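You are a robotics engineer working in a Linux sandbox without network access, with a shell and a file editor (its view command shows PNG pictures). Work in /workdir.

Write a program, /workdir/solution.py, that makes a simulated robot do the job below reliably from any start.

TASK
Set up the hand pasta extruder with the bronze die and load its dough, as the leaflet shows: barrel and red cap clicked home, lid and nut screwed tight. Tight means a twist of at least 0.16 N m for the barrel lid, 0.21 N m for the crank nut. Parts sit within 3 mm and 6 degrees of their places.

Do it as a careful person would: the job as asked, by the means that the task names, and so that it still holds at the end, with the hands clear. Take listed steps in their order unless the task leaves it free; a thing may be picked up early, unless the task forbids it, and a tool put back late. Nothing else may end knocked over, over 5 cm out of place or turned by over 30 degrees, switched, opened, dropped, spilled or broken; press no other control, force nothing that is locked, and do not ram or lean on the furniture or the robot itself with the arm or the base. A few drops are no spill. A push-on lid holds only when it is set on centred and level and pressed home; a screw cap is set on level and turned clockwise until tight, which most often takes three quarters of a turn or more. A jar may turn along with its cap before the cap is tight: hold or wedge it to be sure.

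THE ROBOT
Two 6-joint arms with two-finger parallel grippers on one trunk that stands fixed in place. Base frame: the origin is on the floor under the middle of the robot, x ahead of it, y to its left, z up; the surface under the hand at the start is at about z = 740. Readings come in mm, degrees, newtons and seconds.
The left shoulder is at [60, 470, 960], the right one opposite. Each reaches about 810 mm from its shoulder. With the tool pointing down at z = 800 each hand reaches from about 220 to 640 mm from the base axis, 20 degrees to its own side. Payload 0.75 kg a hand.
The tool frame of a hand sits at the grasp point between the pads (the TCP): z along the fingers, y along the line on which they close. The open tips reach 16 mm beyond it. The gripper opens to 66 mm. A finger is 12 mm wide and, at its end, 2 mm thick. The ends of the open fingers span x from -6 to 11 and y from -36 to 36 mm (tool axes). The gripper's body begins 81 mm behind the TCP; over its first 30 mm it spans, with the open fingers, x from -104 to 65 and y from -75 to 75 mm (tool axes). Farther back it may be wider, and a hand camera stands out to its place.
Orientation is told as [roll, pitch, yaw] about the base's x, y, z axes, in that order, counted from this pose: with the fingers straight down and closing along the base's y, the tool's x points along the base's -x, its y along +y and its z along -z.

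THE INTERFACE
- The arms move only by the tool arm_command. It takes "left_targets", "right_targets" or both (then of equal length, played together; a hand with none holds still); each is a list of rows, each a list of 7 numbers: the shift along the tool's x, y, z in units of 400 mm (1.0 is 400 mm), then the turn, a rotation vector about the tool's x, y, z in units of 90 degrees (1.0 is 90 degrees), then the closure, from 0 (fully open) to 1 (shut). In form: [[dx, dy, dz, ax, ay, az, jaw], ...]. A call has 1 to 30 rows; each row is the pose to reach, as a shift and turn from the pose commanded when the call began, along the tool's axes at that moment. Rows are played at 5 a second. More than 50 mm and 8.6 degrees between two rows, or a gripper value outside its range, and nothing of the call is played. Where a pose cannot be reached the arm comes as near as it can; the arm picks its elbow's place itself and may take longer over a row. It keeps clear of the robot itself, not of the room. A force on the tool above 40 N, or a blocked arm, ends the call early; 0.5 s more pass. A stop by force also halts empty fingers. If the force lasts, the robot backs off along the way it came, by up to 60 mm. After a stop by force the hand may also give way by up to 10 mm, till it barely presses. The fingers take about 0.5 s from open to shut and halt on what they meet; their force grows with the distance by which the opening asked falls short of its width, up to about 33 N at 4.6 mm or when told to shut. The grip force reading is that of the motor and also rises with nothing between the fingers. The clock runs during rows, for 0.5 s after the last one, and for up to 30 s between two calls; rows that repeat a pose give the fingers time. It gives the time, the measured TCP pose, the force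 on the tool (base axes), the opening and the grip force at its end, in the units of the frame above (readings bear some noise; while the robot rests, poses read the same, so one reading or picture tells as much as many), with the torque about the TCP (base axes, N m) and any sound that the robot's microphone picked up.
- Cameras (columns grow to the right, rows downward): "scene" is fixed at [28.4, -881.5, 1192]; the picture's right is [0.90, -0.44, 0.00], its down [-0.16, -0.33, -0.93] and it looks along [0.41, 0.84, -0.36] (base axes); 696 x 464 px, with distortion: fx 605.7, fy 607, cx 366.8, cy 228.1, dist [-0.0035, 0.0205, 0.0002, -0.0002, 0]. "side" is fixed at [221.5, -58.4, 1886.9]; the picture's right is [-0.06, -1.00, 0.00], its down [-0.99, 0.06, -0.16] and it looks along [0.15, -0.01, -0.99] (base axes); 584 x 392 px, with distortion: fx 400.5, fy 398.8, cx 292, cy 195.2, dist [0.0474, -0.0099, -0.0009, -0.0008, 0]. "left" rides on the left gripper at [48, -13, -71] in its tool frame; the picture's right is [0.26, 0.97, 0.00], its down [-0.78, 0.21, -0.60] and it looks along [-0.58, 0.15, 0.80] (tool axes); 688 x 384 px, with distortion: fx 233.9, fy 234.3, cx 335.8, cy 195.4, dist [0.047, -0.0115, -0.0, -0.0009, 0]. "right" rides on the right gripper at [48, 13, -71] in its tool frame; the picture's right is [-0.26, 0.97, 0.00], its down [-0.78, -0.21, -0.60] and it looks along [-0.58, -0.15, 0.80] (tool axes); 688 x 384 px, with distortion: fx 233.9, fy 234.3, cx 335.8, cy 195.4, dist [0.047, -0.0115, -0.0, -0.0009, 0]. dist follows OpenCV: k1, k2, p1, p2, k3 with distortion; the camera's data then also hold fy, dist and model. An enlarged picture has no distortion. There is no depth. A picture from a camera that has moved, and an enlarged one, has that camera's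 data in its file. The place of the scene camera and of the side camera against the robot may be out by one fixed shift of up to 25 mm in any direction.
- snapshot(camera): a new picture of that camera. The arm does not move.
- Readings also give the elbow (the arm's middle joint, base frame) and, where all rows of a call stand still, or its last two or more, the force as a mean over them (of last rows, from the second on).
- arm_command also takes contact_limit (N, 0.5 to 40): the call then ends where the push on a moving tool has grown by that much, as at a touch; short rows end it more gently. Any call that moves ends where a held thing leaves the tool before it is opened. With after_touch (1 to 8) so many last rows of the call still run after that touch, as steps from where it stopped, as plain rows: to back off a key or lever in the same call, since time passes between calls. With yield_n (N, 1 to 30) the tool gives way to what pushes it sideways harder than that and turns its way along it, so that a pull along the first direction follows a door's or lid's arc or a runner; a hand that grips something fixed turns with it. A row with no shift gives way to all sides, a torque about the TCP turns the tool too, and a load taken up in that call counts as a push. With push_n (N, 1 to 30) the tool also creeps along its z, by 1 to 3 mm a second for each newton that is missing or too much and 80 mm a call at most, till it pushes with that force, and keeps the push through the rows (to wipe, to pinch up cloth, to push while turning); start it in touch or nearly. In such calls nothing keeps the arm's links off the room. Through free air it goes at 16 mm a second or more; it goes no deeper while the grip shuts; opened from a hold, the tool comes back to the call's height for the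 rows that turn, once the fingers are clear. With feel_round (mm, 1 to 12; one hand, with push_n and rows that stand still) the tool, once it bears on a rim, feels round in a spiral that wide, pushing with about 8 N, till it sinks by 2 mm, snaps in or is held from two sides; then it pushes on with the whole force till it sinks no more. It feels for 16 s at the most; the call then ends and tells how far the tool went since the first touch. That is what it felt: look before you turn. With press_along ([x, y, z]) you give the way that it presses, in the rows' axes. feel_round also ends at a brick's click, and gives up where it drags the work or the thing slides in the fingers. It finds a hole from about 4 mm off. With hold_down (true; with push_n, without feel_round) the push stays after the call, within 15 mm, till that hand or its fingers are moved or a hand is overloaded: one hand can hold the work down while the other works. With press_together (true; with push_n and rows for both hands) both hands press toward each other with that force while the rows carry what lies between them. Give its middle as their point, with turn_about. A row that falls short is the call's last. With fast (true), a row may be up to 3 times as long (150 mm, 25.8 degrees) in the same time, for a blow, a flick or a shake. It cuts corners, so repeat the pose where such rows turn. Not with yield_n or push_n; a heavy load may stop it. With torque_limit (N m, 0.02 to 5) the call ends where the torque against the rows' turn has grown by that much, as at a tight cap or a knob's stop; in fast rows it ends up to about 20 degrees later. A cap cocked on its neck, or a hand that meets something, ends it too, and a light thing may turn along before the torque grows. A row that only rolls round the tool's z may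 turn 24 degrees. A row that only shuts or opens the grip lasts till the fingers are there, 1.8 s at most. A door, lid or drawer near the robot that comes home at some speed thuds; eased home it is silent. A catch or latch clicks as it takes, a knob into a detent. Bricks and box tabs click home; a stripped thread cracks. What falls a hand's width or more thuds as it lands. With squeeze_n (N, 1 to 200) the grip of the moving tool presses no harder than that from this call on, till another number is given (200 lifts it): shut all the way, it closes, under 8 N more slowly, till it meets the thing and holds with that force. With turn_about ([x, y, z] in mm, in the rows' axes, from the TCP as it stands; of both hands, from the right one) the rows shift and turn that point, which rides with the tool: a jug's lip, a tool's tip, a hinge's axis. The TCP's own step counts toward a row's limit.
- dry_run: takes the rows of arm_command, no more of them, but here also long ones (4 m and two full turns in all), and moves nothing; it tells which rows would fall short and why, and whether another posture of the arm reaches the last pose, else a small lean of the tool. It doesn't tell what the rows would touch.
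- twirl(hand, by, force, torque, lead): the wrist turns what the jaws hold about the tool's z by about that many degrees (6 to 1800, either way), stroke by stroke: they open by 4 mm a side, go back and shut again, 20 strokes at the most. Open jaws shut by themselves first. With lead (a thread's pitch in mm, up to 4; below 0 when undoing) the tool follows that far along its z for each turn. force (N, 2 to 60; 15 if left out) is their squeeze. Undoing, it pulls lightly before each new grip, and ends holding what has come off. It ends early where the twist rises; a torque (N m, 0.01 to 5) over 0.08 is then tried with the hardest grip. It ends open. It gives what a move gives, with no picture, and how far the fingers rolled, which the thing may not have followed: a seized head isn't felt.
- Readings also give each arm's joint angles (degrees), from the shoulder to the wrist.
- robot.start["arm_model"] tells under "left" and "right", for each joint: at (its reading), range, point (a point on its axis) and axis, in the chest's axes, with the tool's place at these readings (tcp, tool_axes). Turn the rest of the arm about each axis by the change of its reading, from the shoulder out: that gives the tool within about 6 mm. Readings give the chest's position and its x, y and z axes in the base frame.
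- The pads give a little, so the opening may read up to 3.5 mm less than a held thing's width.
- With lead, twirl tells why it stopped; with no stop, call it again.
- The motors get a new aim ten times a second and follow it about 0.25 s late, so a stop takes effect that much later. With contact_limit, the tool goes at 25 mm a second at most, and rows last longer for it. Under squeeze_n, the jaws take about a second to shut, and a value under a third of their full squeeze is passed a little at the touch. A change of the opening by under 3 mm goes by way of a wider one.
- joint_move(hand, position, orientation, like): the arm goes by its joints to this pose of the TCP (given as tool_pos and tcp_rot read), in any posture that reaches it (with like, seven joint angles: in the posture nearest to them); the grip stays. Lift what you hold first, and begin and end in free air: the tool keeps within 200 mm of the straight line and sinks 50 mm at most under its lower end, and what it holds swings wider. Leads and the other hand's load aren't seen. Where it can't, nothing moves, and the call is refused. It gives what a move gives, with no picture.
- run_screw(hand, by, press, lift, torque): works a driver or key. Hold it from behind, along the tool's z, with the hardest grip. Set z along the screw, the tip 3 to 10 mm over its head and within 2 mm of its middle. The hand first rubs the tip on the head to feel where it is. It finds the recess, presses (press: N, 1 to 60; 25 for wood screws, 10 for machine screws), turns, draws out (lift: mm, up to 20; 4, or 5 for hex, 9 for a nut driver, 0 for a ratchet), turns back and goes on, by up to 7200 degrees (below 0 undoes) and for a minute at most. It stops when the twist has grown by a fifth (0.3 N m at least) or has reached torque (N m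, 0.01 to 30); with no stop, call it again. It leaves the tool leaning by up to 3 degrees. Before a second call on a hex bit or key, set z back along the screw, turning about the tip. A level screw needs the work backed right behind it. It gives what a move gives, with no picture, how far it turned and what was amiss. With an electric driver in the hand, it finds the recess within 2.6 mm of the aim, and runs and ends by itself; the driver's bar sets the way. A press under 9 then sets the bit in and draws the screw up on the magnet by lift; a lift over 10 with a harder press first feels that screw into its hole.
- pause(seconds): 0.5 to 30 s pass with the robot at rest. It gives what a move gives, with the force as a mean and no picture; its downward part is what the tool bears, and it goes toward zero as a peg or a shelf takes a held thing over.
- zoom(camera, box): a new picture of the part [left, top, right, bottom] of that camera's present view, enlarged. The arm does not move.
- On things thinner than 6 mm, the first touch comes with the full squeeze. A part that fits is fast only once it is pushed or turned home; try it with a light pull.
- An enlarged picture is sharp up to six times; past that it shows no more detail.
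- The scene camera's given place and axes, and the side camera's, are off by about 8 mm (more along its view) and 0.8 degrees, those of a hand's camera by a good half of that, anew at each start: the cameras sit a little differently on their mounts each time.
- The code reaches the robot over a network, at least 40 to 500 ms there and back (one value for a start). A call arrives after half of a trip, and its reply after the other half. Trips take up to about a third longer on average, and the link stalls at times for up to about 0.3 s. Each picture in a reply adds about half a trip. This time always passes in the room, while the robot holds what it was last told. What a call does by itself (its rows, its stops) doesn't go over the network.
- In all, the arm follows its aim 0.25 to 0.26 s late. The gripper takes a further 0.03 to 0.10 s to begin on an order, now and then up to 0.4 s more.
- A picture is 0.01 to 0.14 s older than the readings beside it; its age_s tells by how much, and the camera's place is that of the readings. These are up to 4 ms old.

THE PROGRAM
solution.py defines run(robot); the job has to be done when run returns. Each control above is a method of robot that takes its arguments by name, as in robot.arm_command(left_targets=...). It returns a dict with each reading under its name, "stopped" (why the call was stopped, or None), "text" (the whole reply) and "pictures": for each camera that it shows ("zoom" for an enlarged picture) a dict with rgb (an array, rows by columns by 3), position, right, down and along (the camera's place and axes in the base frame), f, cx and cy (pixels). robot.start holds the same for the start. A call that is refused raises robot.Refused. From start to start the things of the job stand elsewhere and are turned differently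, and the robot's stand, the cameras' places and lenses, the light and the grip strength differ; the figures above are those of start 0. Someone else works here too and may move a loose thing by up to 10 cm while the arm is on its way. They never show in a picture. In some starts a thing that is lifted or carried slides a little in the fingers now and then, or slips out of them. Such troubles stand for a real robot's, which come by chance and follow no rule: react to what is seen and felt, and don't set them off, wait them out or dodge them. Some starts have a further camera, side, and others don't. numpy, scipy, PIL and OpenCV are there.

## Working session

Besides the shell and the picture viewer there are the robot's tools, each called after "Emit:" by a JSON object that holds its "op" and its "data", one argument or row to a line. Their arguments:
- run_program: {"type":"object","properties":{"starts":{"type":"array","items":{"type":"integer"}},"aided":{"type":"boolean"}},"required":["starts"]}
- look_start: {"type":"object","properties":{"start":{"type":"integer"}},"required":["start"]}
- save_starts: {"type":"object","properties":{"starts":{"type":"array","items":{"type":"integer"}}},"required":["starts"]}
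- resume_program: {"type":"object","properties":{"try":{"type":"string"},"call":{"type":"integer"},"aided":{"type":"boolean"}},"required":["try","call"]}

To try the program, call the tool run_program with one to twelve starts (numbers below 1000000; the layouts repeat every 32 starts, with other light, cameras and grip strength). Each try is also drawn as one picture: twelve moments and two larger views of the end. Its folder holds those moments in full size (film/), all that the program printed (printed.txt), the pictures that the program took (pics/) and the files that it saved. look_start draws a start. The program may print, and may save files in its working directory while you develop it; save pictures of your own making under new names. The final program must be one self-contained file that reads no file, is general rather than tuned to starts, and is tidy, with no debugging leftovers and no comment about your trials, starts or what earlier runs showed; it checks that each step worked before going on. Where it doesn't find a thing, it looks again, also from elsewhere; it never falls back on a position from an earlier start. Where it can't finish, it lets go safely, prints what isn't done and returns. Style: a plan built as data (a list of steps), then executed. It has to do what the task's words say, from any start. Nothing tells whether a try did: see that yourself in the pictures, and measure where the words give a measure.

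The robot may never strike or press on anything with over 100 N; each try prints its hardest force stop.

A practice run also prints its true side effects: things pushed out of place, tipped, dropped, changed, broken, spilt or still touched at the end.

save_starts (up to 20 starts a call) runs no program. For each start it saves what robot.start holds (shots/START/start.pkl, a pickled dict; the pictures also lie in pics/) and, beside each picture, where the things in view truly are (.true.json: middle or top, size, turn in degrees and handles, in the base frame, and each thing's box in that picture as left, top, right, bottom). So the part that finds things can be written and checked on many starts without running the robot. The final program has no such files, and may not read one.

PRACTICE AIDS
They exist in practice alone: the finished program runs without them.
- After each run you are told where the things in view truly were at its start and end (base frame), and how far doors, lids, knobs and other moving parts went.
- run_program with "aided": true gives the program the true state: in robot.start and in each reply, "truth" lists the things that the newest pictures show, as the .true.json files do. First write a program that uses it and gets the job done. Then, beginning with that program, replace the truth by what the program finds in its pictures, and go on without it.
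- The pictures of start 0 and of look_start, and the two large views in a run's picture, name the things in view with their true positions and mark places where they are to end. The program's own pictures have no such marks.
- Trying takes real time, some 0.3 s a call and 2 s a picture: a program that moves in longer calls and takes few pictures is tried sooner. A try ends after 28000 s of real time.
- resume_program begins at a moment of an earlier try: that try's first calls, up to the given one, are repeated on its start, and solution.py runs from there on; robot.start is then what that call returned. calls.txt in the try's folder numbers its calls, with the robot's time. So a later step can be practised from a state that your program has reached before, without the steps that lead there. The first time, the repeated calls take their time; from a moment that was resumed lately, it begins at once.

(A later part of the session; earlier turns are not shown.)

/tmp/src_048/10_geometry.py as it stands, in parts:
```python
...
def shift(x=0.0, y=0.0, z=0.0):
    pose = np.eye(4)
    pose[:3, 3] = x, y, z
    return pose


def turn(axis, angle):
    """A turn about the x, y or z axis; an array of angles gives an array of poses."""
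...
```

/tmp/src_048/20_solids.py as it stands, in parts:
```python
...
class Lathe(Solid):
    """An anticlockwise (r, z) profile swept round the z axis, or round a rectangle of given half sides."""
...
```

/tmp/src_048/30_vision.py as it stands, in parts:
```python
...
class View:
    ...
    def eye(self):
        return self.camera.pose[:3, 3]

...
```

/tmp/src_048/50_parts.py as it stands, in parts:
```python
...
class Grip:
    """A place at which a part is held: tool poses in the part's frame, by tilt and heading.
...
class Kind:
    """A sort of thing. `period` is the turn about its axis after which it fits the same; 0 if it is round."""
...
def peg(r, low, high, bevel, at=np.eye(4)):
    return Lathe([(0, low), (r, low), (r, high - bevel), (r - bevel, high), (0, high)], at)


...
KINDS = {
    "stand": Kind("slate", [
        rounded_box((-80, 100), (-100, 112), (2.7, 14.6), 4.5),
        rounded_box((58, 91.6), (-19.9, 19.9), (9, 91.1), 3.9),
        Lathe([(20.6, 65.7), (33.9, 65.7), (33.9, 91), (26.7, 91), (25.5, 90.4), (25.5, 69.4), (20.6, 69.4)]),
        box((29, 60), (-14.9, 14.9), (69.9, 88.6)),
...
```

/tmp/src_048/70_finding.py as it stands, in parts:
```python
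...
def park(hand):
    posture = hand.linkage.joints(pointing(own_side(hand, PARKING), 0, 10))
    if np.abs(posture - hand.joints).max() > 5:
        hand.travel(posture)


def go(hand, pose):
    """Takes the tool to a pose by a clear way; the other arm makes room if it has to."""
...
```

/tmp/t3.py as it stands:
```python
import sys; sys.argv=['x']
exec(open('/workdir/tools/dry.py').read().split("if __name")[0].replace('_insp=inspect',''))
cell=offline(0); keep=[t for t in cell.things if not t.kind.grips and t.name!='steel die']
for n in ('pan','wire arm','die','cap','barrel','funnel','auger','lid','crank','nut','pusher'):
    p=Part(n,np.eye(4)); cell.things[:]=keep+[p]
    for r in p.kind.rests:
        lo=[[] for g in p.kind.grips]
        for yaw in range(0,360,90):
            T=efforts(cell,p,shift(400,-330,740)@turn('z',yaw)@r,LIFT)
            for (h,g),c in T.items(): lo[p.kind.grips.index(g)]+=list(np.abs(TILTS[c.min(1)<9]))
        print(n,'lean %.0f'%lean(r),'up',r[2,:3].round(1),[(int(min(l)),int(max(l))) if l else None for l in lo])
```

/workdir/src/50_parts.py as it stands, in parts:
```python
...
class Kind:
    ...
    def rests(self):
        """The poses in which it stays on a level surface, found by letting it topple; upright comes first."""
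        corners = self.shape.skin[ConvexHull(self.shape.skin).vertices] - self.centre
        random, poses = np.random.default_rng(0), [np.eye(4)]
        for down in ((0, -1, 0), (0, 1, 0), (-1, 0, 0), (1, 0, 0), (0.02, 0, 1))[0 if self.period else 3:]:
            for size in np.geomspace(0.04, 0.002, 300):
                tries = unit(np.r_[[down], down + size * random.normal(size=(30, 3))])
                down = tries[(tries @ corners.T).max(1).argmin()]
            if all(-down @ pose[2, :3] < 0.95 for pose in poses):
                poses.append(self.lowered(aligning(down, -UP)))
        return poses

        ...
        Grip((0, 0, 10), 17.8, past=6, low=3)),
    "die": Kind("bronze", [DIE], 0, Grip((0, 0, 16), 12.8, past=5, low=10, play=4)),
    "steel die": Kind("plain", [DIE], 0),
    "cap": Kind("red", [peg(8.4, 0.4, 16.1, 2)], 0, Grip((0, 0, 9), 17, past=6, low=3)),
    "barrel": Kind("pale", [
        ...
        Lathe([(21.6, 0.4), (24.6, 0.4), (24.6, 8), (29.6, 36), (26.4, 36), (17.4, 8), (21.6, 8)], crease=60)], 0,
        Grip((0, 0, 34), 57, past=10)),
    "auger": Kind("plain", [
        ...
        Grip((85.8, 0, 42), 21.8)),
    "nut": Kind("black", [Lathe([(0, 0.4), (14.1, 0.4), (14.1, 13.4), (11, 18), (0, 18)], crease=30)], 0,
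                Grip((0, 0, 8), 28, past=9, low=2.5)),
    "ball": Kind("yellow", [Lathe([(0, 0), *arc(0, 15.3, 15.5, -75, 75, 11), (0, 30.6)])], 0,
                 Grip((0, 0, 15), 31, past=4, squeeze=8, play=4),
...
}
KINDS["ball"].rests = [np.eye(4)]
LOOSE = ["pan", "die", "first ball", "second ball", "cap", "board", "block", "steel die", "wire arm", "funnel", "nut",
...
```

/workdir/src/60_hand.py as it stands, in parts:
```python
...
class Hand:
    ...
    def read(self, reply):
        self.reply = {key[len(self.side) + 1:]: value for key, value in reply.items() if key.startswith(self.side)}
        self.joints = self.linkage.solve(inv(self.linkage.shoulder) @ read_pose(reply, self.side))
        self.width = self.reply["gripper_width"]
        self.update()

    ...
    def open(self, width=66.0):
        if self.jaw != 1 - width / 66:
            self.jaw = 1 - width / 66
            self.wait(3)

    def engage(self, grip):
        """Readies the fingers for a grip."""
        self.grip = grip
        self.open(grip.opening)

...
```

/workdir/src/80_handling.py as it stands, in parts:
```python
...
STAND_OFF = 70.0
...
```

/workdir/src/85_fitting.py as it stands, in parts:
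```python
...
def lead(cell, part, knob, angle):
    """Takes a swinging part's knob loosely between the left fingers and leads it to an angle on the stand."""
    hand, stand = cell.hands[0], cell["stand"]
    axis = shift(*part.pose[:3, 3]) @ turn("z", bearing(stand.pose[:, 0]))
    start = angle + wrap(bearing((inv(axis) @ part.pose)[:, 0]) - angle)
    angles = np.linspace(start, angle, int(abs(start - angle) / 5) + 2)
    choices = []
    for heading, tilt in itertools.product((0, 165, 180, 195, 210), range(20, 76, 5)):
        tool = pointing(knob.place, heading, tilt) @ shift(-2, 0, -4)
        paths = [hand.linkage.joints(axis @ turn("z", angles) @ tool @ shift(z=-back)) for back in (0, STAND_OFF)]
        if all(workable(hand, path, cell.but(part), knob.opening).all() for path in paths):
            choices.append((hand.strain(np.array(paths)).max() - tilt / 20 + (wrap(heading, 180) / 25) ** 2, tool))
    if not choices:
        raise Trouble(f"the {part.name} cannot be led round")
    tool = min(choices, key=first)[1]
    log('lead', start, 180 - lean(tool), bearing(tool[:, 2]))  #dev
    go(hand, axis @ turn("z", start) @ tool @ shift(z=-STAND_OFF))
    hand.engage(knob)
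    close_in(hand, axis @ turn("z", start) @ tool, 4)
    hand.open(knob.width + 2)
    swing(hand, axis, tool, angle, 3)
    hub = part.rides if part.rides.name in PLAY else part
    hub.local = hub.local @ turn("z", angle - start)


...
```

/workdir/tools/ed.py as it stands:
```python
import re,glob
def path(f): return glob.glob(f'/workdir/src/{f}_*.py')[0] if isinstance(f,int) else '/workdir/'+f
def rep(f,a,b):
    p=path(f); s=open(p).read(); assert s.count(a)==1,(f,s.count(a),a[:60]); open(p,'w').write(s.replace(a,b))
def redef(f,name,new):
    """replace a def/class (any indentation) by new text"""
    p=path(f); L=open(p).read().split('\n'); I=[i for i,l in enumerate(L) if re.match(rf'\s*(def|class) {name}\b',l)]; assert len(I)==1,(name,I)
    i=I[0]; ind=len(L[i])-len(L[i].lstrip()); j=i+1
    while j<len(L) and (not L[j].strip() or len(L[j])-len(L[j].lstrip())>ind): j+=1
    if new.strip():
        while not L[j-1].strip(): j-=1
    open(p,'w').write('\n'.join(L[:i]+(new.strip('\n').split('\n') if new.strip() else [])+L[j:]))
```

```bash
cd /workdir && cat src/70_finding.py; cat src/30_vision.py
```

```text
# ---------------------------------------------------------------- finding things

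OVERLOOKS = [((330, 430, 1070), (-20, 0, 22)), ((500, 310, 1060), (24, 4, -14)), ((300, 140, 1080), (-18, 4, 26))]
PARKING = (290, 500, 1090)
TIP = [*itertools.product((-2.1, 7.8), (33.3, 35.3), [17.3]), *itertools.product((-9.5, 14.9), (34.5, 45.2), [-12.7])]
OPEN_TIPS = [Body(Shape(Hull(np.multiply(TIP, [1, side, 1]), 1)), np.eye(4)) for side in (1, -1)]


def own_side(hand, place):
    return np.multiply(place, [1, 1 if hand.side == "left" else -1, 1])


def park(hand):
    posture = hand.linkage.joints(pointing(own_side(hand, PARKING), 0, 10))
    if np.abs(posture - hand.joints).max() > 5:
        hand.travel(posture)


def go(hand, pose):
    """Takes the tool to a pose by a clear way; the other arm makes room if it has to."""
    posture = hand.linkage.joints(pose)
    if hand.room([posture], hand.other.bodies)[0] < 30 or norm(pose[:3, 3] - hand.other.tool.middle) < 270:
        park(hand.other)
    try:
        hand.travel(posture)
    except Stopped:
        raise
    except Trouble:
        park(hand.other)
        hand.travel(posture)


def overlook(hand):
    """Wide views of the table from above, each with the posture in which it was taken."""
    park(hand.other)
    hand.open()
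    shots = []
    for place, tilts in OVERLOOKS:
        postures = hand.linkage.joints(pointing(own_side(hand, place), 0, tilts))
        for posture in postures[hand.room(postures) > 20]:
            hand.travel(posture)
            shots.append((hand.joints, hand.zoom()))
    return shots


def sight_stand(hand, guess):
    """The stand's pose as this hand sees it, the camera's pose against it, and the covariance of that."""
    stand, known = Part("stand", guess), len(hand.linkage.sightings)
    view = hand.zoom(stand.points, 20 if known > 2 else 50)
    view.screens = [screen for screen in view.screens if screen.name != "stand"]
    spot = places(stand.kind, np.eye(4), [Palette(view)], stand.middle, 70, 1)[0][1] @ shift(*stand.shape.middle)
    yaws = [bearing(guess[:, 0])] if known else sorted(wrap(bearing(spot[:, 0]) + np.arange(0, 360, 90)), key=abs)
    believed = view.camera.pose
    for dx, dy, yaw in itertools.product((0, -18, 18), (0, -18, 18), yaws):
        stand.pose = shift(dx, dy) @ shift(*spot[:3, 3]) @ turn("z", yaw) @ shift(*-stand.shape.middle)
        view.camera.pose = believed
        fit([(view, stand)], {stand: loose(15, 8, 2, 8)}, (16, 10, 6))
        level = shift(*stand.pose[:2, 3], TABLE) @ turn("z", bearing(stand.pose[:, 0]))
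        stand.pose, view.camera.pose = level, level @ inv(stand.pose) @ believed
        spread = fit([(view, stand)], {view.camera: loose(30, 30, 5, 5)}, (5, 3, 1.5, 0.8), 600)[view.camera]
        if Outline(view, stand, 600).support() > 0.62:
            return stand.pose, view.camera.pose, 4 * spread
    raise Trouble("the stand is not made out")


def sight_fingers(hand, views):
    """The camera's place on the hand, told by the open fingertips in the mean of some wide views."""
    view, fits = views[0], []
    picture = dict(rgb=np.mean([view.rgb for view in views], 0), f=view.f, cx=view.centre[0], cy=view.centre[1])
    for offset in (-4, 0, 4):
        view = View(picture, Body(None, shift(-offset / 2, 0, offset) @ hand.linkage.mount()))
        fit([(view, tip) for tip in OPEN_TIPS], {view.camera: loose(5)}, (3, 2, 1, 0.6, 0.4))
        fits.append((sum(Outline(view, tip).support(0.2) for tip in OPEN_TIPS), *view.eye))
    return max(fits)[1:]


def calibrate(hand, shots):
    """Finds the stand and looks at it from several postures to learn the arm's errors."""
    cell, linkage = hand.cell, hand.linkage
    guesses = [pose for _, pose in places(KINDS["stand"], np.eye(4), [Palette(view) for _, view in shots], count=3)]
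    for attempt in range(18):
        if len(linkage.sightings) == 8:
            return linkage.remount(sight_fingers(hand, [view for _, view in shots]))
        stand = cell["stand"] if linkage.sightings else Part("stand", guesses[attempt // 2 % 3])
        visited = [joints for joints, _, _ in linkage.sightings]
        hand.travel(hand.vantage(stand.points, 360 - 12 * len(visited), 55, ignore=cell.things, unlike=visited))
        try:
            seen, camera, spread = sight_stand(hand, stand.pose)
        except Trouble:
            continue
        if not cell["stand"]:
            cell.things.append(Part("stand", seen))
        linkage.calibrate(hand.joints, cell["stand"].pose @ inv(seen) @ camera, spread)
        hand.update()
    raise Trouble("the stand is not found")


def get_bearings(cell):
    """Takes wide views of the table and calibrates both arms."""
    shots = {}
    for hand in cell.hands:
        shots[hand] = overlook(hand)
        calibrate(hand, shots[hand])
    left, right = (hand.linkage.base()[:2, 3] for hand in cell.hands)
    drawn = np.mean([hand.linkage.shoulder[:2, 3] for hand in cell.hands], 0)
    correction = shift(*drawn) @ turn("z", 90 - bearing(left - right)) @ shift(*-(left + right) / 2)
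    cell["stand"].pose = correction @ cell["stand"].pose
    for hand in cell.hands:
        hand.linkage.recentre(correction)
        hand.update()
        for joints, view in shots[hand]:
            tool = hand.linkage.tool(joints)
            view.camera.pose = tool @ hand.camera.local
            view.screens[:2] = [Body(finger.shape, tool @ finger.local) for finger in hand.fingers]
    cell.views = [view for hand in cell.hands for _, view in shots[hand]]
    cell.things.append(Part("wall", cell["stand"].pose @ shift(0, 690)))
    cell.missing = [Part(name, cell["stand"].pose) for name in LOOSE]
    log('calibrated', cell['stand'].pose[:2, 3], *[x for h in cell.hands for x in (h.camera.local[:3, 3], h.linkage.errors[12:])])  #dev
# ---------------------------------------------------------------- fitting models to pictures

class Body:
    """Something with a pose: a part, a finger or a camera. It may ride on another body."""

    def __init__(self, shape, pose, rides=None, name=""):
        self.shape, self.rides, self.name = shape, rides, name
        self.pose = pose

    @property
    def pose(self):
        return self.rides.pose @ self.local if self.rides else self.local

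    @pose.setter
    def pose(self, pose):
        self.local = inv(self.rides.pose) @ pose if self.rides else pose

    @property
    def middle(self):
        return carry(self.pose, self.shape.middle)

    def distance(self, points):
        return self.shape.distance(carry(inv(self.pose), points))

    def ride(self, other):
        pose = self.pose
        self.rides = other
        self.pose = pose

    def chain(self):
        return [self] + (self.rides.chain() if self.rides else [])


class View:
    """An undistorted picture, the camera that took it and the bodies that may hide others in it."""

    def __init__(self, picture, camera, screens=()):
        self.rgb, self.camera, self.screens = picture["rgb"], camera, list(screens)
        self.f, self.centre = picture["f"], np.array([picture["cx"], picture["cy"]])
        self.size = np.array(self.rgb.shape[1::-1])
        self.blurs = {}

    @property
    def eye(self):
        return self.camera.pose[:3, 3]

    def tones(self, blur):
        """The picture on a near-logarithmic scale, with its colours stressed."""
        if blur not in self.blurs:
            tones = np.log(cv2.GaussianBlur(self.rgb.astype(np.float32), (0, 0), blur) + 25)
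            grey = tones.mean(2, keepdims=True)
            self.blurs[blur] = grey + 2 * (tones - grey)
        return self.blurs[blur]

    def grain(self):
        """For each of eight directions and each pixel: how much more of an edge faces that way than round about."""
        dx, dy = (cv2.Sobel(self.tones(0.8), -1, k, 1 - k) / 8 for k in (1, 0))
        xx, xy, yy = (dx * dx).sum(2), (dx * dy).sum(2), (dy * dy).sum(2)
        layers = []
        for twice in np.radians(np.arange(0, 360, 45), dtype=np.float32):
            facing = ((xx - yy) * np.cos(twice) + 2 * xy * np.sin(twice)) / (xx + yy + 0.06 ** 2)
            facing = cv2.dilate(np.maximum(facing, 0) ** 2, None)
            layers.append(np.int8(100 * facing - 70 * cv2.blur(facing, (21, 21))))
        return np.array(layers)

    def project(self, points):
        """Pixels and depths of points."""
        local = carry(inv(self.camera.pose), points)
        depth = np.maximum(local[..., 2], 1e-3)
        return self.centre + self.f * local[..., :2] / depth[..., None], depth

    def rays(self, pixels):
        flat = (np.asarray(pixels, float) - self.centre) / self.f
        return unit(np.concatenate([flat, np.ones_like(flat[..., :1])], -1)) @ self.camera.pose[:3, :3].T

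    def shows(self, pixels, border=2):
        return ((pixels >= border) & (pixels <= self.size - 1 - border)).all(-1)


def screened(points, eye, screens):
    """Which points lie behind one of the screens, as seen from the eye."""
    hidden = np.zeros(len(points), bool)
    rays = unit(points - eye)
    for screen in screens:
        away = screen.middle - eye
        near = ~hidden & (away @ away - (rays @ away) ** 2 < (screen.shape.radius + 2) ** 2)
        if near.any():
            back = inv(screen.pose)
            hidden[near] = screen.shape.hidden(carry(back, points[near]), carry(back, eye), 0.4)
    return hidden


def sample(image, pixels):
    """An image's values at an (n, m, 2) array of pixels."""
    return cv2.remap(image, pixels.astype(np.float32), None, cv2.INTER_LINEAR, borderMode=cv2.BORDER_REPLICATE)


class Outline:
    """The edges of one body that one view should show."""

    def __init__(self, view, body, most=260):
        self.view, self.body = view, body
        eye = carry(inv(body.pose), view.eye)
        rows = body.shape.edges(eye)
        rows = rows[norm(np.cross(rows[:, 1], unit(eye - rows[:, 0])), axis=1) > 0.2]
        total = len(rows)
        rows = rows[view.shows(view.project(carry(body.pose, rows[:, 0]))[0])]
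        share = len(rows) / max(total, 1)
        rows = rows[np.linspace(0, len(rows) - 1, min(len(rows), most)).astype(int)]
        rows = rows[~body.shape.hidden(rows[:, 0], eye, -0.15)]
        others = [screen for screen in view.screens if screen is not body]
        self.rows = rows[~screened(carry(body.pose, rows[:, 0]), view.eye, others)]
        self.share = share * len(self.rows) / max(len(rows), 1)

    def project(self):
        pose = self.body.pose
        self.points = carry(pose, self.rows[:, 0])
        self.pixels, self.depth = self.view.project(self.points)
        self.along = unit(self.view.project(self.points + 0.05 * self.rows[:, 1] @ pose[:3, :3].T)[0] - self.pixels)
        self.across = self.along[:, ::-1] * [1, -1]
        self.scale = self.view.f / np.median(self.depth)

    def search(self, reach):
        """Looks across each edge, up to `reach` mm away, for steps in the picture."""
        self.project()
        span = max(reach * self.scale, 2.5)
        stride = max(span / 16, 0.5)
        blur = 0.8 if stride < 1.2 else 1.6 if stride < 2.5 else 3.0
        offsets = np.arange(-np.ceil(span / stride) - 2, np.ceil(span / stride) + 3) * stride
        grid = self.pixels[:, None] + offsets[:, None] * self.across[:, None]
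        tones = sum(sample(self.view.tones(blur), grid + 1.5 * blur * k * self.along[:, None]) for k in (-1, 0, 1))
        slope = norm(tones[:, 2:] - tones[:, :-2], axis=2) * blur / (6 * stride)
        before, here, after = slope[:, :-2], slope[:, 1:-1], slope[:, 2:]
        peak = (here >= before) & (here > after)
        fraction = 0.5 * (before - after) / np.minimum(before - 2 * here + after, -1e-9)
        self.found = (offsets[2:-2] + stride * fraction * peak) + (self.pixels * self.across).sum(1)[:, None]
        self.strength = peak * here ** 2 / (here ** 2 + 0.025 ** 2) * np.sqrt(here / (here.max(1, keepdims=True) + 1e-9))
        self.normal = self.across

    def misfit(self, spread):
        """For each edge point: how far off the picture's edge lies, in pixels, and how much that counts."""
        self.project()
        off = self.found - (self.pixels * self.normal).sum(1)[:, None]
        weights = self.strength * np.exp(-0.5 * (off / max(spread * self.scale, 0.8)) ** 2)
        total = weights.sum(1)
        return (weights * off).sum(1) / (total + 1e-9), total / (total + 0.15)

    def slopes(self, about):
        """How the edges move across themselves in the picture as the body is nudged about a point."""
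        axes = self.view.camera.pose[:3, :3]
        inward = -((self.pixels - self.view.centre) * self.normal).sum(1)
        push = np.c_[self.view.f * self.normal, inward] / self.depth[:, None] @ axes.T
        return np.c_[push, np.radians(np.cross(self.points - about, push))]

    def support(self, spread=0.4):
        """The share of the edges that the picture confirms."""
        if len(self.rows) < 4:
            return 0.0
        self.search(3 * spread)
        off = self.found - (self.pixels * self.normal).sum(1)[:, None]
        return float((self.strength * (np.abs(off) < max(1.5 * spread * self.scale, 1.2))).max(1).mean())


def confirmed(views, bodies, enough=0.01):
    """The share of the bodies' edges that the views confirm. It counts for less if not `enough` of them is in view."""
    lines = [Outline(view, body) for view in views for body in bodies]
    return sum(line.support() * line.share for line in lines) / max(sum(line.share for line in lines), enough)


def loose(across, up=None, tip=0.01, spin=0.01):
    """The covariance of a pose that may be off by so many mm and degrees."""
    return np.diag(np.square([across, across, across if up is None else up, tip, tip, spin], dtype=float))


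def fit(pairs, free, reaches=(6, 3, 1.5, 0.8), most=260):
    """Moves the free bodies until their models' edges lie on those in the pictures.

    `pairs` lists (view, body); `free` maps each body or camera that may move to the covariance of
    its present pose. Returns the covariance of each new pose.
    """
    bodies = list(free)
    slots = {body: slice(6 * k, 6 * k + 6) for k, body in enumerate(bodies)}
    starts = {body: body.local for body in bodies}
    prior = np.zeros((6 * len(bodies),) * 2)
    for body in bodies:
        prior[slots[body], slots[body]] = inv(free[body])
    matrix = prior
    for reach in reaches:
        outlines = [line for line in (Outline(view, body, most) for view, body in pairs) if len(line.rows) > 3]
        for line in outlines:
            line.search(reach)
        for spread in reach * np.array([0.55, 0.45, 0.35, 0.25]):
            matrix = prior.copy()
            pull = prior @ np.concatenate([gap(b.pose, b.pose @ inv(b.local) @ starts[b]) for b in bodies])
            for line in outlines:
                off, weight = line.misfit(spread)
                rows = np.zeros((len(off), len(prior)))
                for sign, chain in ((1, line.body.chain()), (-1, line.view.camera.chain())):
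                    for body in chain:
                        if body in slots:
                            rows[:, slots[body]] += sign * line.slopes(body.pose[:3, 3])
                noise = np.hypot(0.4, max(0.12, 0.5 * spread) * line.scale)
                weight = weight * min(1, 40 / len(off)) / noise ** 2
                matrix += rows.T @ (rows * weight[:, None])
                pull += rows.T @ (off * weight)
            step = np.linalg.solve(matrix, pull)
            for body in bodies:
                body.pose = nudged(body.pose, step[slots[body]])
    spread = inv(matrix)
    return {body: spread[slots[body], slots[body]] for body in bodies}
```

```bash
cd /workdir && for k in 1 2 3 4 5 8; do echo "== $k"; grep -E "VERIFY (second ball|pusher)|  down" runs/048_start$k/log.txt | awk '/VERIFY second/{p=1} p' | head -12 | sed 's/TRUE//g; s/  */ /g' | cut -c1-230; done
```

```text
== 1
 754 1794.2 142.6 VERIFY second ball [-1.6 0.1 5.1 0. -0. -0. ] True [470.0, -65.0, 891.0] yaw -12.0 tilt 1 z [877.0, 906.0] [635.0, -13.0, 801.0] yaw 20.0 tilt 0 z [787.0, 816.0]
 777 1854.0 149.3 down [ 0.6 -1.1 -1.1 -0.1 -0.4 0. ]
 782 1858.6 158.1 VERIFY pusher [-0.3 -0.6 -0.8 0. 0.3 -0.5] 0.46 0.73 pusher[473, -65, 951] y90 t1
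== 2
 965 2211.7 182.3 VERIFY second ball [ 1.1 -1.2 3.9 -0. 0. 0. ] True [472.0, 36.0, 890.0] yaw -131.0 tilt 53 z [866.0, 915.0] [672.0, 393.0, 802.0] yaw -126.0 tilt 1 z [787.0, 816.0]
 987 2271.3 188.0 down [ 1.8 -0.4 1.2 -0.3 -0.1 0.1]
 992 2275.9 189.6 VERIFY pusher [ 0.3 0.3 -1.5 0.5 1.3 -0.7] 0.85 0.79 pusher[471, 37, 951] y-93 t0
== 3
1160 2902.2 252.0 VERIFY second ball [-0.4 0.3 -0.3 -0. -0. 0. ] True [595.0, 185.0, 803.0] yaw -15.0 tilt 0 z [788.0, 817.0] [468.0, -115.0, 861.0] yaw -66.0 tilt 1 z [847.0, 876.0]
1196 3003.0 263.4 down [ 0.6 -0.2 -1.9 0.1 -0.1 -0. ]
1201 3007.9 264.6 VERIFY pusher [ 0.9 0.1 -2.7 -0.2 -0.3 0.3] 1.26 0.84 pusher[470, -114, 950] y-91 t0
1223 3054.6 268.6 down [-1.8 -1.5 -2.6 -0.2 0.2 -0. ]
1228 3059.6 270.2 VERIFY pusher [-0.7 -0.7 -2.3 0.2 -0.4 1. ] 1.16 0.77 pusher[468, -115, 950] y-91 t1
1250 3111.9 278.8 down [ 0.4 -1.1 -1.4 -0. -0.1 0. ]
1255 3116.9 280.3 VERIFY pusher [ 1.5 -1.2 -2.7 -0.5 -1. 0.4] 1.42 0.83 pusher[470, -115, 950] y-91 t0
1276 3157.0 285.5 down [-0.5 -1. -1.6 -0.1 0.2 -0.2]
1281 3162.1 287.1 VERIFY pusher [ 0.4 -0. -2.7 -0.1 -0.4 1. ] 1.19 0.86 pusher[469, -114, 950] y-90 t0
1303 3216.8 298.9 down [ 0.6 -0.4 -1.9 0. -0.1 0. ]
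1308 3221.9 300.8 VERIFY pusher [ 1.1 0.3 -2.7 -0.3 -0.7 0.9] 1.27 0.82 pusher[470, -114, 950] y-91 t1
1330 3273.4 308.9 down [ 0.9 -0.4 -2. -0. -0. 0. ]
== 4
 848 2305.2 168.4 VERIFY second ball [ 1.5 -0.9 2.9 -0. -0. -0. ] True [522.0, -66.0, 861.0] yaw -93.0 tilt 0 z [847.0, 876.0] [699.0, 234.0, 803.0] yaw -98.0 tilt 0 z [789.0, 817.0]
 885 2417.1 179.9 down [ 0.3 0.6 -2.2 -0.1 -0.2 0. ]
 890 2422.3 181.7 VERIFY pusher [ 0.4 0.5 -2.7 -0.5 -0.4 -0.5] 1.24 0.83 pusher[520, -64, 950] y88 t0
 912 2477.0 190.3 down [-0.5 -0.8 -1.9 -0. 0.2 -0.2]
 917 2482.1 192.2 VERIFY pusher [-0.8 -0.5 -2.6 -0.4 -0.2 -0.2] 1.22 0.82 pusher[519, -65, 950] y88 t0
 939 2534.8 199.2 down [ 0. -0.4 -1.5 -0.1 -0. -0.2]
 944 2540.2 201.1 VERIFY pusher [-0. 0. -2.7 -0.4 -0. -0.4] 1.16 0.82 pusher[520, -64, 950] y89 t0
 965 2588.9 211.0 down [-0.9 -0.4 -1. 0. 0. 0.1]
 970 2594.1 213.2 VERIFY pusher [-0. -0.8 -2.7 -0.5 -0.2 -0.1] 1.21 0.81 pusher[520, -65, 950] y89 t0
 992 2647.8 219.4 down [ 0.2 0.7 -1.5 0.2 0.1 -0.1]
 997 2652.9 221.3 VERIFY pusher [-1. 0.9 -2.4 -0.3 0.3 -1.8] 1.18 0.82 pusher[519, -63, 950] y89 t0
1019 2706.8 228.9 down [-0. 0.9 -1.8 -0. -0. 0.2]
== 5
 938 2210.7 187.8 VERIFY second ball [-1.7 0. 2.8 -0. -0. 0. ] True [471.0, -70.0, 887.0] yaw -166.0 tilt 48 z [861.0, 913.0] [315.0, 299.0, 805.0] yaw -140.0 tilt 0 z [790.0, 819.0]
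 974 2305.8 196.1 down [ 0. 0.6 -0.5 0.1 -0.1 0.1]
 979 2310.5 202.4 VERIFY pusher [ 0.4 -0.9 -2. 3. 2. 0.3] 1.97 0.74 pusher[477, -79, 947] y89 t9
1001 2364.8 212.3 down [ 0.1 0.3 -0.7 0.2 -0.1 0.2]
1006 2369.5 219.6 VERIFY pusher [ 0.6 -0.5 -1.8 3.6 2.3 1.5] 2.04 0.72 pusher[478, -79, 947] y91 t10
1028 2420.0 225.6 down [ 0.2 0.2 -1.3 0. 0. -0. ]
1033 2425.1 227.9 VERIFY pusher [ 0.8 -0. -1.1 2.2 1.4 0.1] 1.28 0.81 pusher[477, -77, 947] y90 t8
1055 2476.5 239.3 down [ 1. 1.2 -1.3 0.2 -0.3 0.1]
1060 2481.2 244.0 VERIFY pusher [-1.2 0.6 -0.8 3.9 5.4 1. ] 1.88 0.78 pusher[478, -77, 947] y90 t10
1082 2534.4 254.3 down [-0.1 0.9 -0.9 0.1 0. -0.1]
1087 2539.2 255.6 VERIFY pusher [-1.3 0.7 -1. 0.3 -0.1 0.8] 0.78 0.80 pusher[474, -75, 948] y90 t5
1289 3059.3 318.7 down [ 0.8 0.7 -1.1 0.2 0. -0.2]
== 8
 862 2044.5 159.8 VERIFY second ball [-1. -0.7 0.3 -0. -0. -0. ] True [374.0, -2.0, 804.0] yaw 97.0 tilt 1 z [790.0, 819.0] [569.0, -115.0, 861.0] yaw -97.0 tilt 0 z [847.0, 876.0]
 902 2146.0 173.7 down [ 1.5 0.1 -1.6 -0.1 -0.2 0.4]
 907 2150.6 175.5 VERIFY pusher [ 0.1 -0.3 -3.4 -0.1 0.2 -0.4] 1.47 0.81 pusher[571, -116, 950] y-91 t0
 931 2203.3 186.9 down [-1.6 0.3 -1.8 0.1 0.1 0. ]
 936 2207.9 188.6 VERIFY pusher [-0.7 0. -2.8 -0.1 -0.5 -0.9] 1.29 0.84 pusher[570, -115, 950] y-91 t0
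 958 2251.4 195.3 down [ 1.7 1.1 -2.3 0.2 -0.2 0.1]
 963 2256.0 196.9 VERIFY pusher [ 0.9 0.4 -2.5 0.2 -0.4 -0.7] 1.15 0.86 pusher[572, -115, 950] y-91 t0
 985 2297.8 201.5 down [-0.6 -0.4 -1.7 -0.1 0.1 -0.2]
 990 2302.3 203.6 VERIFY pusher [ 0.2 -0.5 -2.3 0.1 -1.1 -0.3] 1.09 0.82 pusher[571, -116, 950] y-91 t0
1012 2353.1 216.3 down [-0.6 0.8 -1.3 -0.1 -0. 0. ]
1017 2357.5 217.8 VERIFY pusher [-0.8 1.3 -2.4 0.5 0.3 -1.5] 1.26 0.82 pusher[570, -114, 950] y-92 t0
1041 2406.5 225.3 down [ 0.6 0.7 -2.1 -0.1 -0.1 0.1]
```

```bash
cd /workdir && grep "measure pusher" runs/048_start5/log.txt | cut -c1-200 | sed -n '1p;$p'; python3 - <<'E'
exec(open('tools/ed.py').read())
rep(50,'''        for down in ((0, -1, 0), (0, 1, 0), (-1, 0, 0), (1, 0, 0), (0.02, 0, 1))[0 if self.period else 3:]:''',
'''        for down in ((0, -1, 0), (0, 1, 0), (-1, 0, 0), (1, 0, 0), (0.6, 0, 1), (0.02, 0, 1))[0 if self.period else 3:]:''')
rep(50,'''Grip((0, 0, 16), 12.8, past=5, low=10, play=4)),''','''Grip((0, 0, 16), 12.8, past=5, low=10, play=4),
                Grip((0, 0, 4), 49, past=6, cost=6)),''')
rep(50,'''    "cap": Kind("red", [peg(8.4, 0.4, 16.1, 2)], 0, Grip((0, 0, 9), 17, past=6, low=3)),''',
'''    "cap": Kind("red", [Lathe([(0, 10.8), (4.2, 10.8), (4.2, 0.4), (8.4, 0.4), (8.4, 14.1), (6.4, 16.1), (0, 16.1)])], 0,
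                Grip((0, 0, 9), 17, past=6, low=3), Grip((0, 0, 7.5), 17, past=2, cost=6)),''')
rep(50,'''        Grip((0, 0, 34), 57, past=10)),''','''        Grip((0, 0, 34), 57, past=10), Grip((0, 0, 4), 49.5, past=4, cost=6)),''')
rep(50,'''    "nut": Kind("black", [Lathe([(0, 0.4), (14.1, 0.4), (14.1, 13.4), (11, 18), (0, 18)], crease=30)], 0,
                Grip((0, 0, 8), 28, past=9, low=2.5)),''','''    "nut": Kind("black", [
        Lathe([(0, 13), (3.3, 13), (3.3, 0.4), (14.1, 0.4), (14.1, 13.4), (11, 18), (0, 18)], crease=30)], 0,
        Grip((0, 0, 8), 28, past=9, low=2.5), Grip((0, 0, 7), 28, past=4, cost=6)),''')
rep(50,'''KINDS["ball"].rests = [np.eye(4)]''','''KINDS["ball"].rests = KINDS["pan"].rests = [np.eye(4)]''')
rep(85,'''    go(hand, axis @ turn("z", start) @ tool @ shift(z=-STAND_OFF))
    hand.engage(knob)''','''    park(hand.other)
    go(hand, axis @ turn("z", start) @ tool @ shift(z=-STAND_OFF))
    hand.engage(knob)''')
E
sed -i "s/.replace('_insp=inspect','')//" /tmp/t3.py; OMP_NUM_THREADS=1 python3 /tmp/t3.py; sed -n 1,120p src/20_solids.py
```

```text
 968 2292.2 194.3   measure pusher [-1.4 -1.2 -1.8  0.1  1.4  0.1] sup 0.81 lean 5.1
1435 3339.9 369.7   measure pusher [ 0.9 -0.  -1.7 -0.3 -0.3 -0.3] sup 0.85 lean 0.3
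pan lean 0 up [0. 0. 1.] [(0, 50), (0, 50), (0, 45), (0, 45), (0, 45), (0, 45)]
wire arm lean 0 up [0. 0. 1.] [(0, 55)]
wire arm lean 144 up [ 0.   0.6 -0.8] [(90, 150)]
wire arm lean 90 up [-0. -1.  0.] [(60, 65)]
die lean 0 up [0. 0. 1.] [(0, 60), None]
die lean 90 up [-1.  0. -0.] [(25, 75), (25, 150)]
die lean 143 up [-0.6  0.1 -0.8] [None, (85, 150)]
die lean 180 up [ 0.  0. -1.] [None, (120, 150)]
cap lean 0 up [0. 0. 1.] [(0, 55), (0, 55)]
cap lean 90 up [-1.   0.1 -0. ] [(80, 100), (35, 145)]
cap lean 180 up [ 0. -0. -1.] [None, (125, 150)]
barrel lean 0 up [0. 0. 1.] [(0, 105), (0, 95)]
barrel lean 93 up [-0.1  1.  -0. ] [None, (30, 145)]
barrel lean 93 up [-0.1 -1.  -0. ] [None, (30, 145)]
funnel lean 0 up [0. 0. 1.] [(0, 70), None]
funnel lean 82 up [-1.  -0.1  0.1] [(15, 145), (20, 145)]
funnel lean 180 up [ 0. -0. -1.] [None, (110, 150)]
auger lean 0 up [0. 0. 1.] [(0, 110)]
auger lean 90 up [0. 1. 0.] [(30, 115)]
auger lean 90 up [-0.1 -1.  -0. ] [(30, 125)]
auger lean 90 up [1.  0.2 0. ] [(30, 115)]
auger lean 90 up [-1.   0.2  0. ] [(30, 115)]
lid lean 0 up [0. 0. 1.] [(0, 55)]
lid lean 90 up [-1.  0. -0.] [(25, 150)]
lid lean 180 up [ 0. -0. -1.] [(120, 150)]
crank lean 0 up [0. 0. 1.] [(0, 75)]
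crank lean 90 up [0. 1. 0.] [(35, 115)]
crank lean 90 up [ 0. -1.  0.] [(40, 115)]
crank lean 154 up [ 0.4 -0.1 -0.9] [(90, 150)]
nut lean 0 up [0. 0. 1.] [(0, 55), (0, 30)]
nut lean 90 up [-1.   0.1  0. ] [(35, 145), (30, 150)]
nut lean 180 up [ 0. -0. -1.] [None, (125, 150)]
pusher lean 0 up [0. 0. 1.] [(0, 95), (0, 90)]
pusher lean 86 up [0.  1.  0.1] [(25, 140), None]
pusher lean 86 up [ 0.  -1.   0.1] [(25, 140), None]
pusher lean 90 up [ 1. -0.  0.] [None, (30, 150)]
pusher lean 90 up [-1.  0. -0.] [None, (30, 150)]
# ---------------------------------------------------------------- solids

class Solid:
    """A solid with edges. Each row of `seams` is a point, a tangent and the two faces' normals."""

    shown = True

    def edges(self, eye):
        """Rows of point, tangent and outward normal (zero for a crease) as seen from the eye."""
        seams = self.seams
        sight = eye - seams[:, 0]
        first, second = (sight * seams[:, 2]).sum(1) > 0, (sight * seams[:, 3]).sum(1) > 0
        outline = (first != second) & self.convex
        keep = outline | (first & second & self.sharp)
        rows = seams[keep, :3]
        rows[:, 2] = (seams[keep, 2] + seams[keep, 3]) * outline[keep, None]
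        return rows


class Lathe(Solid):
    """An anticlockwise (r, z) profile swept round the z axis, or round a rectangle of given half sides."""

    CELL = 0.25

    def __init__(self, profile, at=np.eye(4), half=(0, 0), step=1.5, crease=40):
        self.at, self.back, self.half, self.step = at, inv(at), np.array(half, float), step
        self.profile = corners = np.array(profile, float)
        sides = np.roll(corners, -1, 0) - corners
        self.normals = normals = unit(sides[:, ::-1] * [1, -1])
        seams, convex, sharp, skin = [], [], [], []
        for i, (r, z) in enumerate(corners):
            for t in middles(norm(sides[i]), 4.0):
                skin.append(self.loop(*(corners[i] + t * sides[i]), 4.0)[0])
            if r == 0:
                skin.append(list(itertools.product(*[(2 * middles(2 * h, 4.0) - 1) * h for h in self.half], [z])))
            else:
                points, out = self.loop(r, z, step)
                before, after = normals[i - 1], normals[i]
                faces = [out * n[0] + UP * n[1] for n in (before, after)]
                seams.append(np.stack([points, np.cross(UP, out), *faces], 1))
                convex += [before[0] * after[1] > before[1] * after[0]] * len(points)
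                sharp += [before @ after < np.cos(np.radians(crease))] * len(points)
        self.seams = self.placed(np.concatenate(seams))
        self.convex, self.sharp = np.array(convex), np.array(sharp)
        self.skin = np.concatenate([carry(at, np.concatenate(skin)), self.seams[::2, 0]])
        self.flanks = np.array([[*(corners[i] + t * sides[i]), *normals[i], *unit(sides[i])]
                                for i in range(len(corners)) if normals[i, 0] > 0.2
                                for t in middles(norm(sides[i]), step)])
        self.low = np.array([-4.0, corners[:, 1].min() - 12])
        size = ((corners.max(0) + 12 - self.low) / self.CELL).astype(int)
        filled = np.zeros(size[::-1], np.uint8)
        section = np.where((corners == 0) & [True, False], -8, corners)
        cv2.fillPoly(filled, [np.int32((section - self.low) / self.CELL * 16)], 1, shift=4)
        outside, inside = (cv2.distanceTransform(m, cv2.DIST_L2, 5) for m in (1 - filled, filled))
        self.field = (outside - np.maximum(inside - 1, 0)).T * self.CELL

    def placed(self, rows):
        rows = rows @ self.at[:3, :3].T
        rows[:, 0] += self.at[:3, 3]
        return rows

    def loop(self, r, z, step):
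        """Points round the solid at one place of the profile, and their outward directions."""
        points, outs = [], []
        for k, signs in enumerate([(1, 1), (-1, 1), (-1, -1), (1, -1)]):
            corner = np.r_[self.half * signs, z]
            out = turn("z", 90 * (k + middles(r * np.pi / 2, step)))[:, :3, 0]
            points.append(corner + r * out)
            outs.append(out)
            length = 2 * self.half[k % 2]
            if length:
                side = turn("z", 90 * (k + 1))[:3]
                run = middles(length, step)[:, None] * length
                points.append(corner + r * side[:, 0] + run * side[:, 1])
                outs.append(side[:, 0] + 0 * run)
        return np.concatenate(points), np.concatenate(outs)

    def distance(self, points):
        local = carry(self.back, points)
        across = np.maximum(np.abs(local[..., :2]) - self.half, 0)
        r = (np.hypot(across[..., 0], across[..., 1]) - self.low[0]) / self.CELL + 0.5
        z = (local[..., 2] - self.low[1]) / self.CELL + 0.5
        i, j = np.minimum(r, self.field.shape[0] - 1), np.clip(z, 0, self.field.shape[1] - 1)
        return self.field[i.astype(int), j.astype(int)] + np.hypot(r - i, z - j) * self.CELL

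    def edges(self, eye):
        local = carry(self.back, eye)
        r, z, nr, nz, dr, dz = self.flanks.T
        rows = [super().edges(eye)]
        for side in (-1, 1):
            corner = np.zeros(2)
            for _ in range(2 if self.half.any() else 0):
                corner = self.half * np.sign(side * (local[:2] - corner)[::-1] * [-1, 1])
            away = local[:2] - corner
            cosine = (r - nz * (local[2] - z) / nr) / (norm(away) + 1e-9)
            out = turn("z", bearing(away) + side * np.degrees(np.arccos(np.clip(cosine, -1, 1))))[:, :3, 0]
            limb = np.stack([out * a[:, None] + UP * b[:, None] for a, b in ((r, z), (dr, dz), (nr, nz))], 1)
            limb[:, 0, :2] += corner
            rows.append(self.placed(limb[np.abs(cosine) < 1]))
        return np.concatenate(rows)


class Hull(Solid):
    """The convex hull of some points."""

    def __init__(self, corners, step=1.5):
        hull = ConvexHull(np.array(corners, float))
        self.planes = np.unique(hull.equations.round(6), axis=0)
        seams, skin = [], []
        for i, face in enumerate(hull.simplices):
            a, b, c = hull.points[face]
            skin += [a + s * (b - a) + t * (c - a) for s in middles(norm(b - a), 3 * step)
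                     for t in middles(norm(c - a), 3 * step) if s + t <= 1]
            for k, j in enumerate(hull.neighbors[i]):
                normals = hull.equations[[i, j], :3]
                if i < j and normals[0] @ normals[1] < 0.9999:
                    a, b = hull.points[np.delete(face, k)]
                    seams += [[a + t * (b - a), unit(b - a), *normals] for t in middles(norm(b - a), step)]
        self.seams = np.array(seams)
        self.convex = np.ones(len(seams), bool)
```

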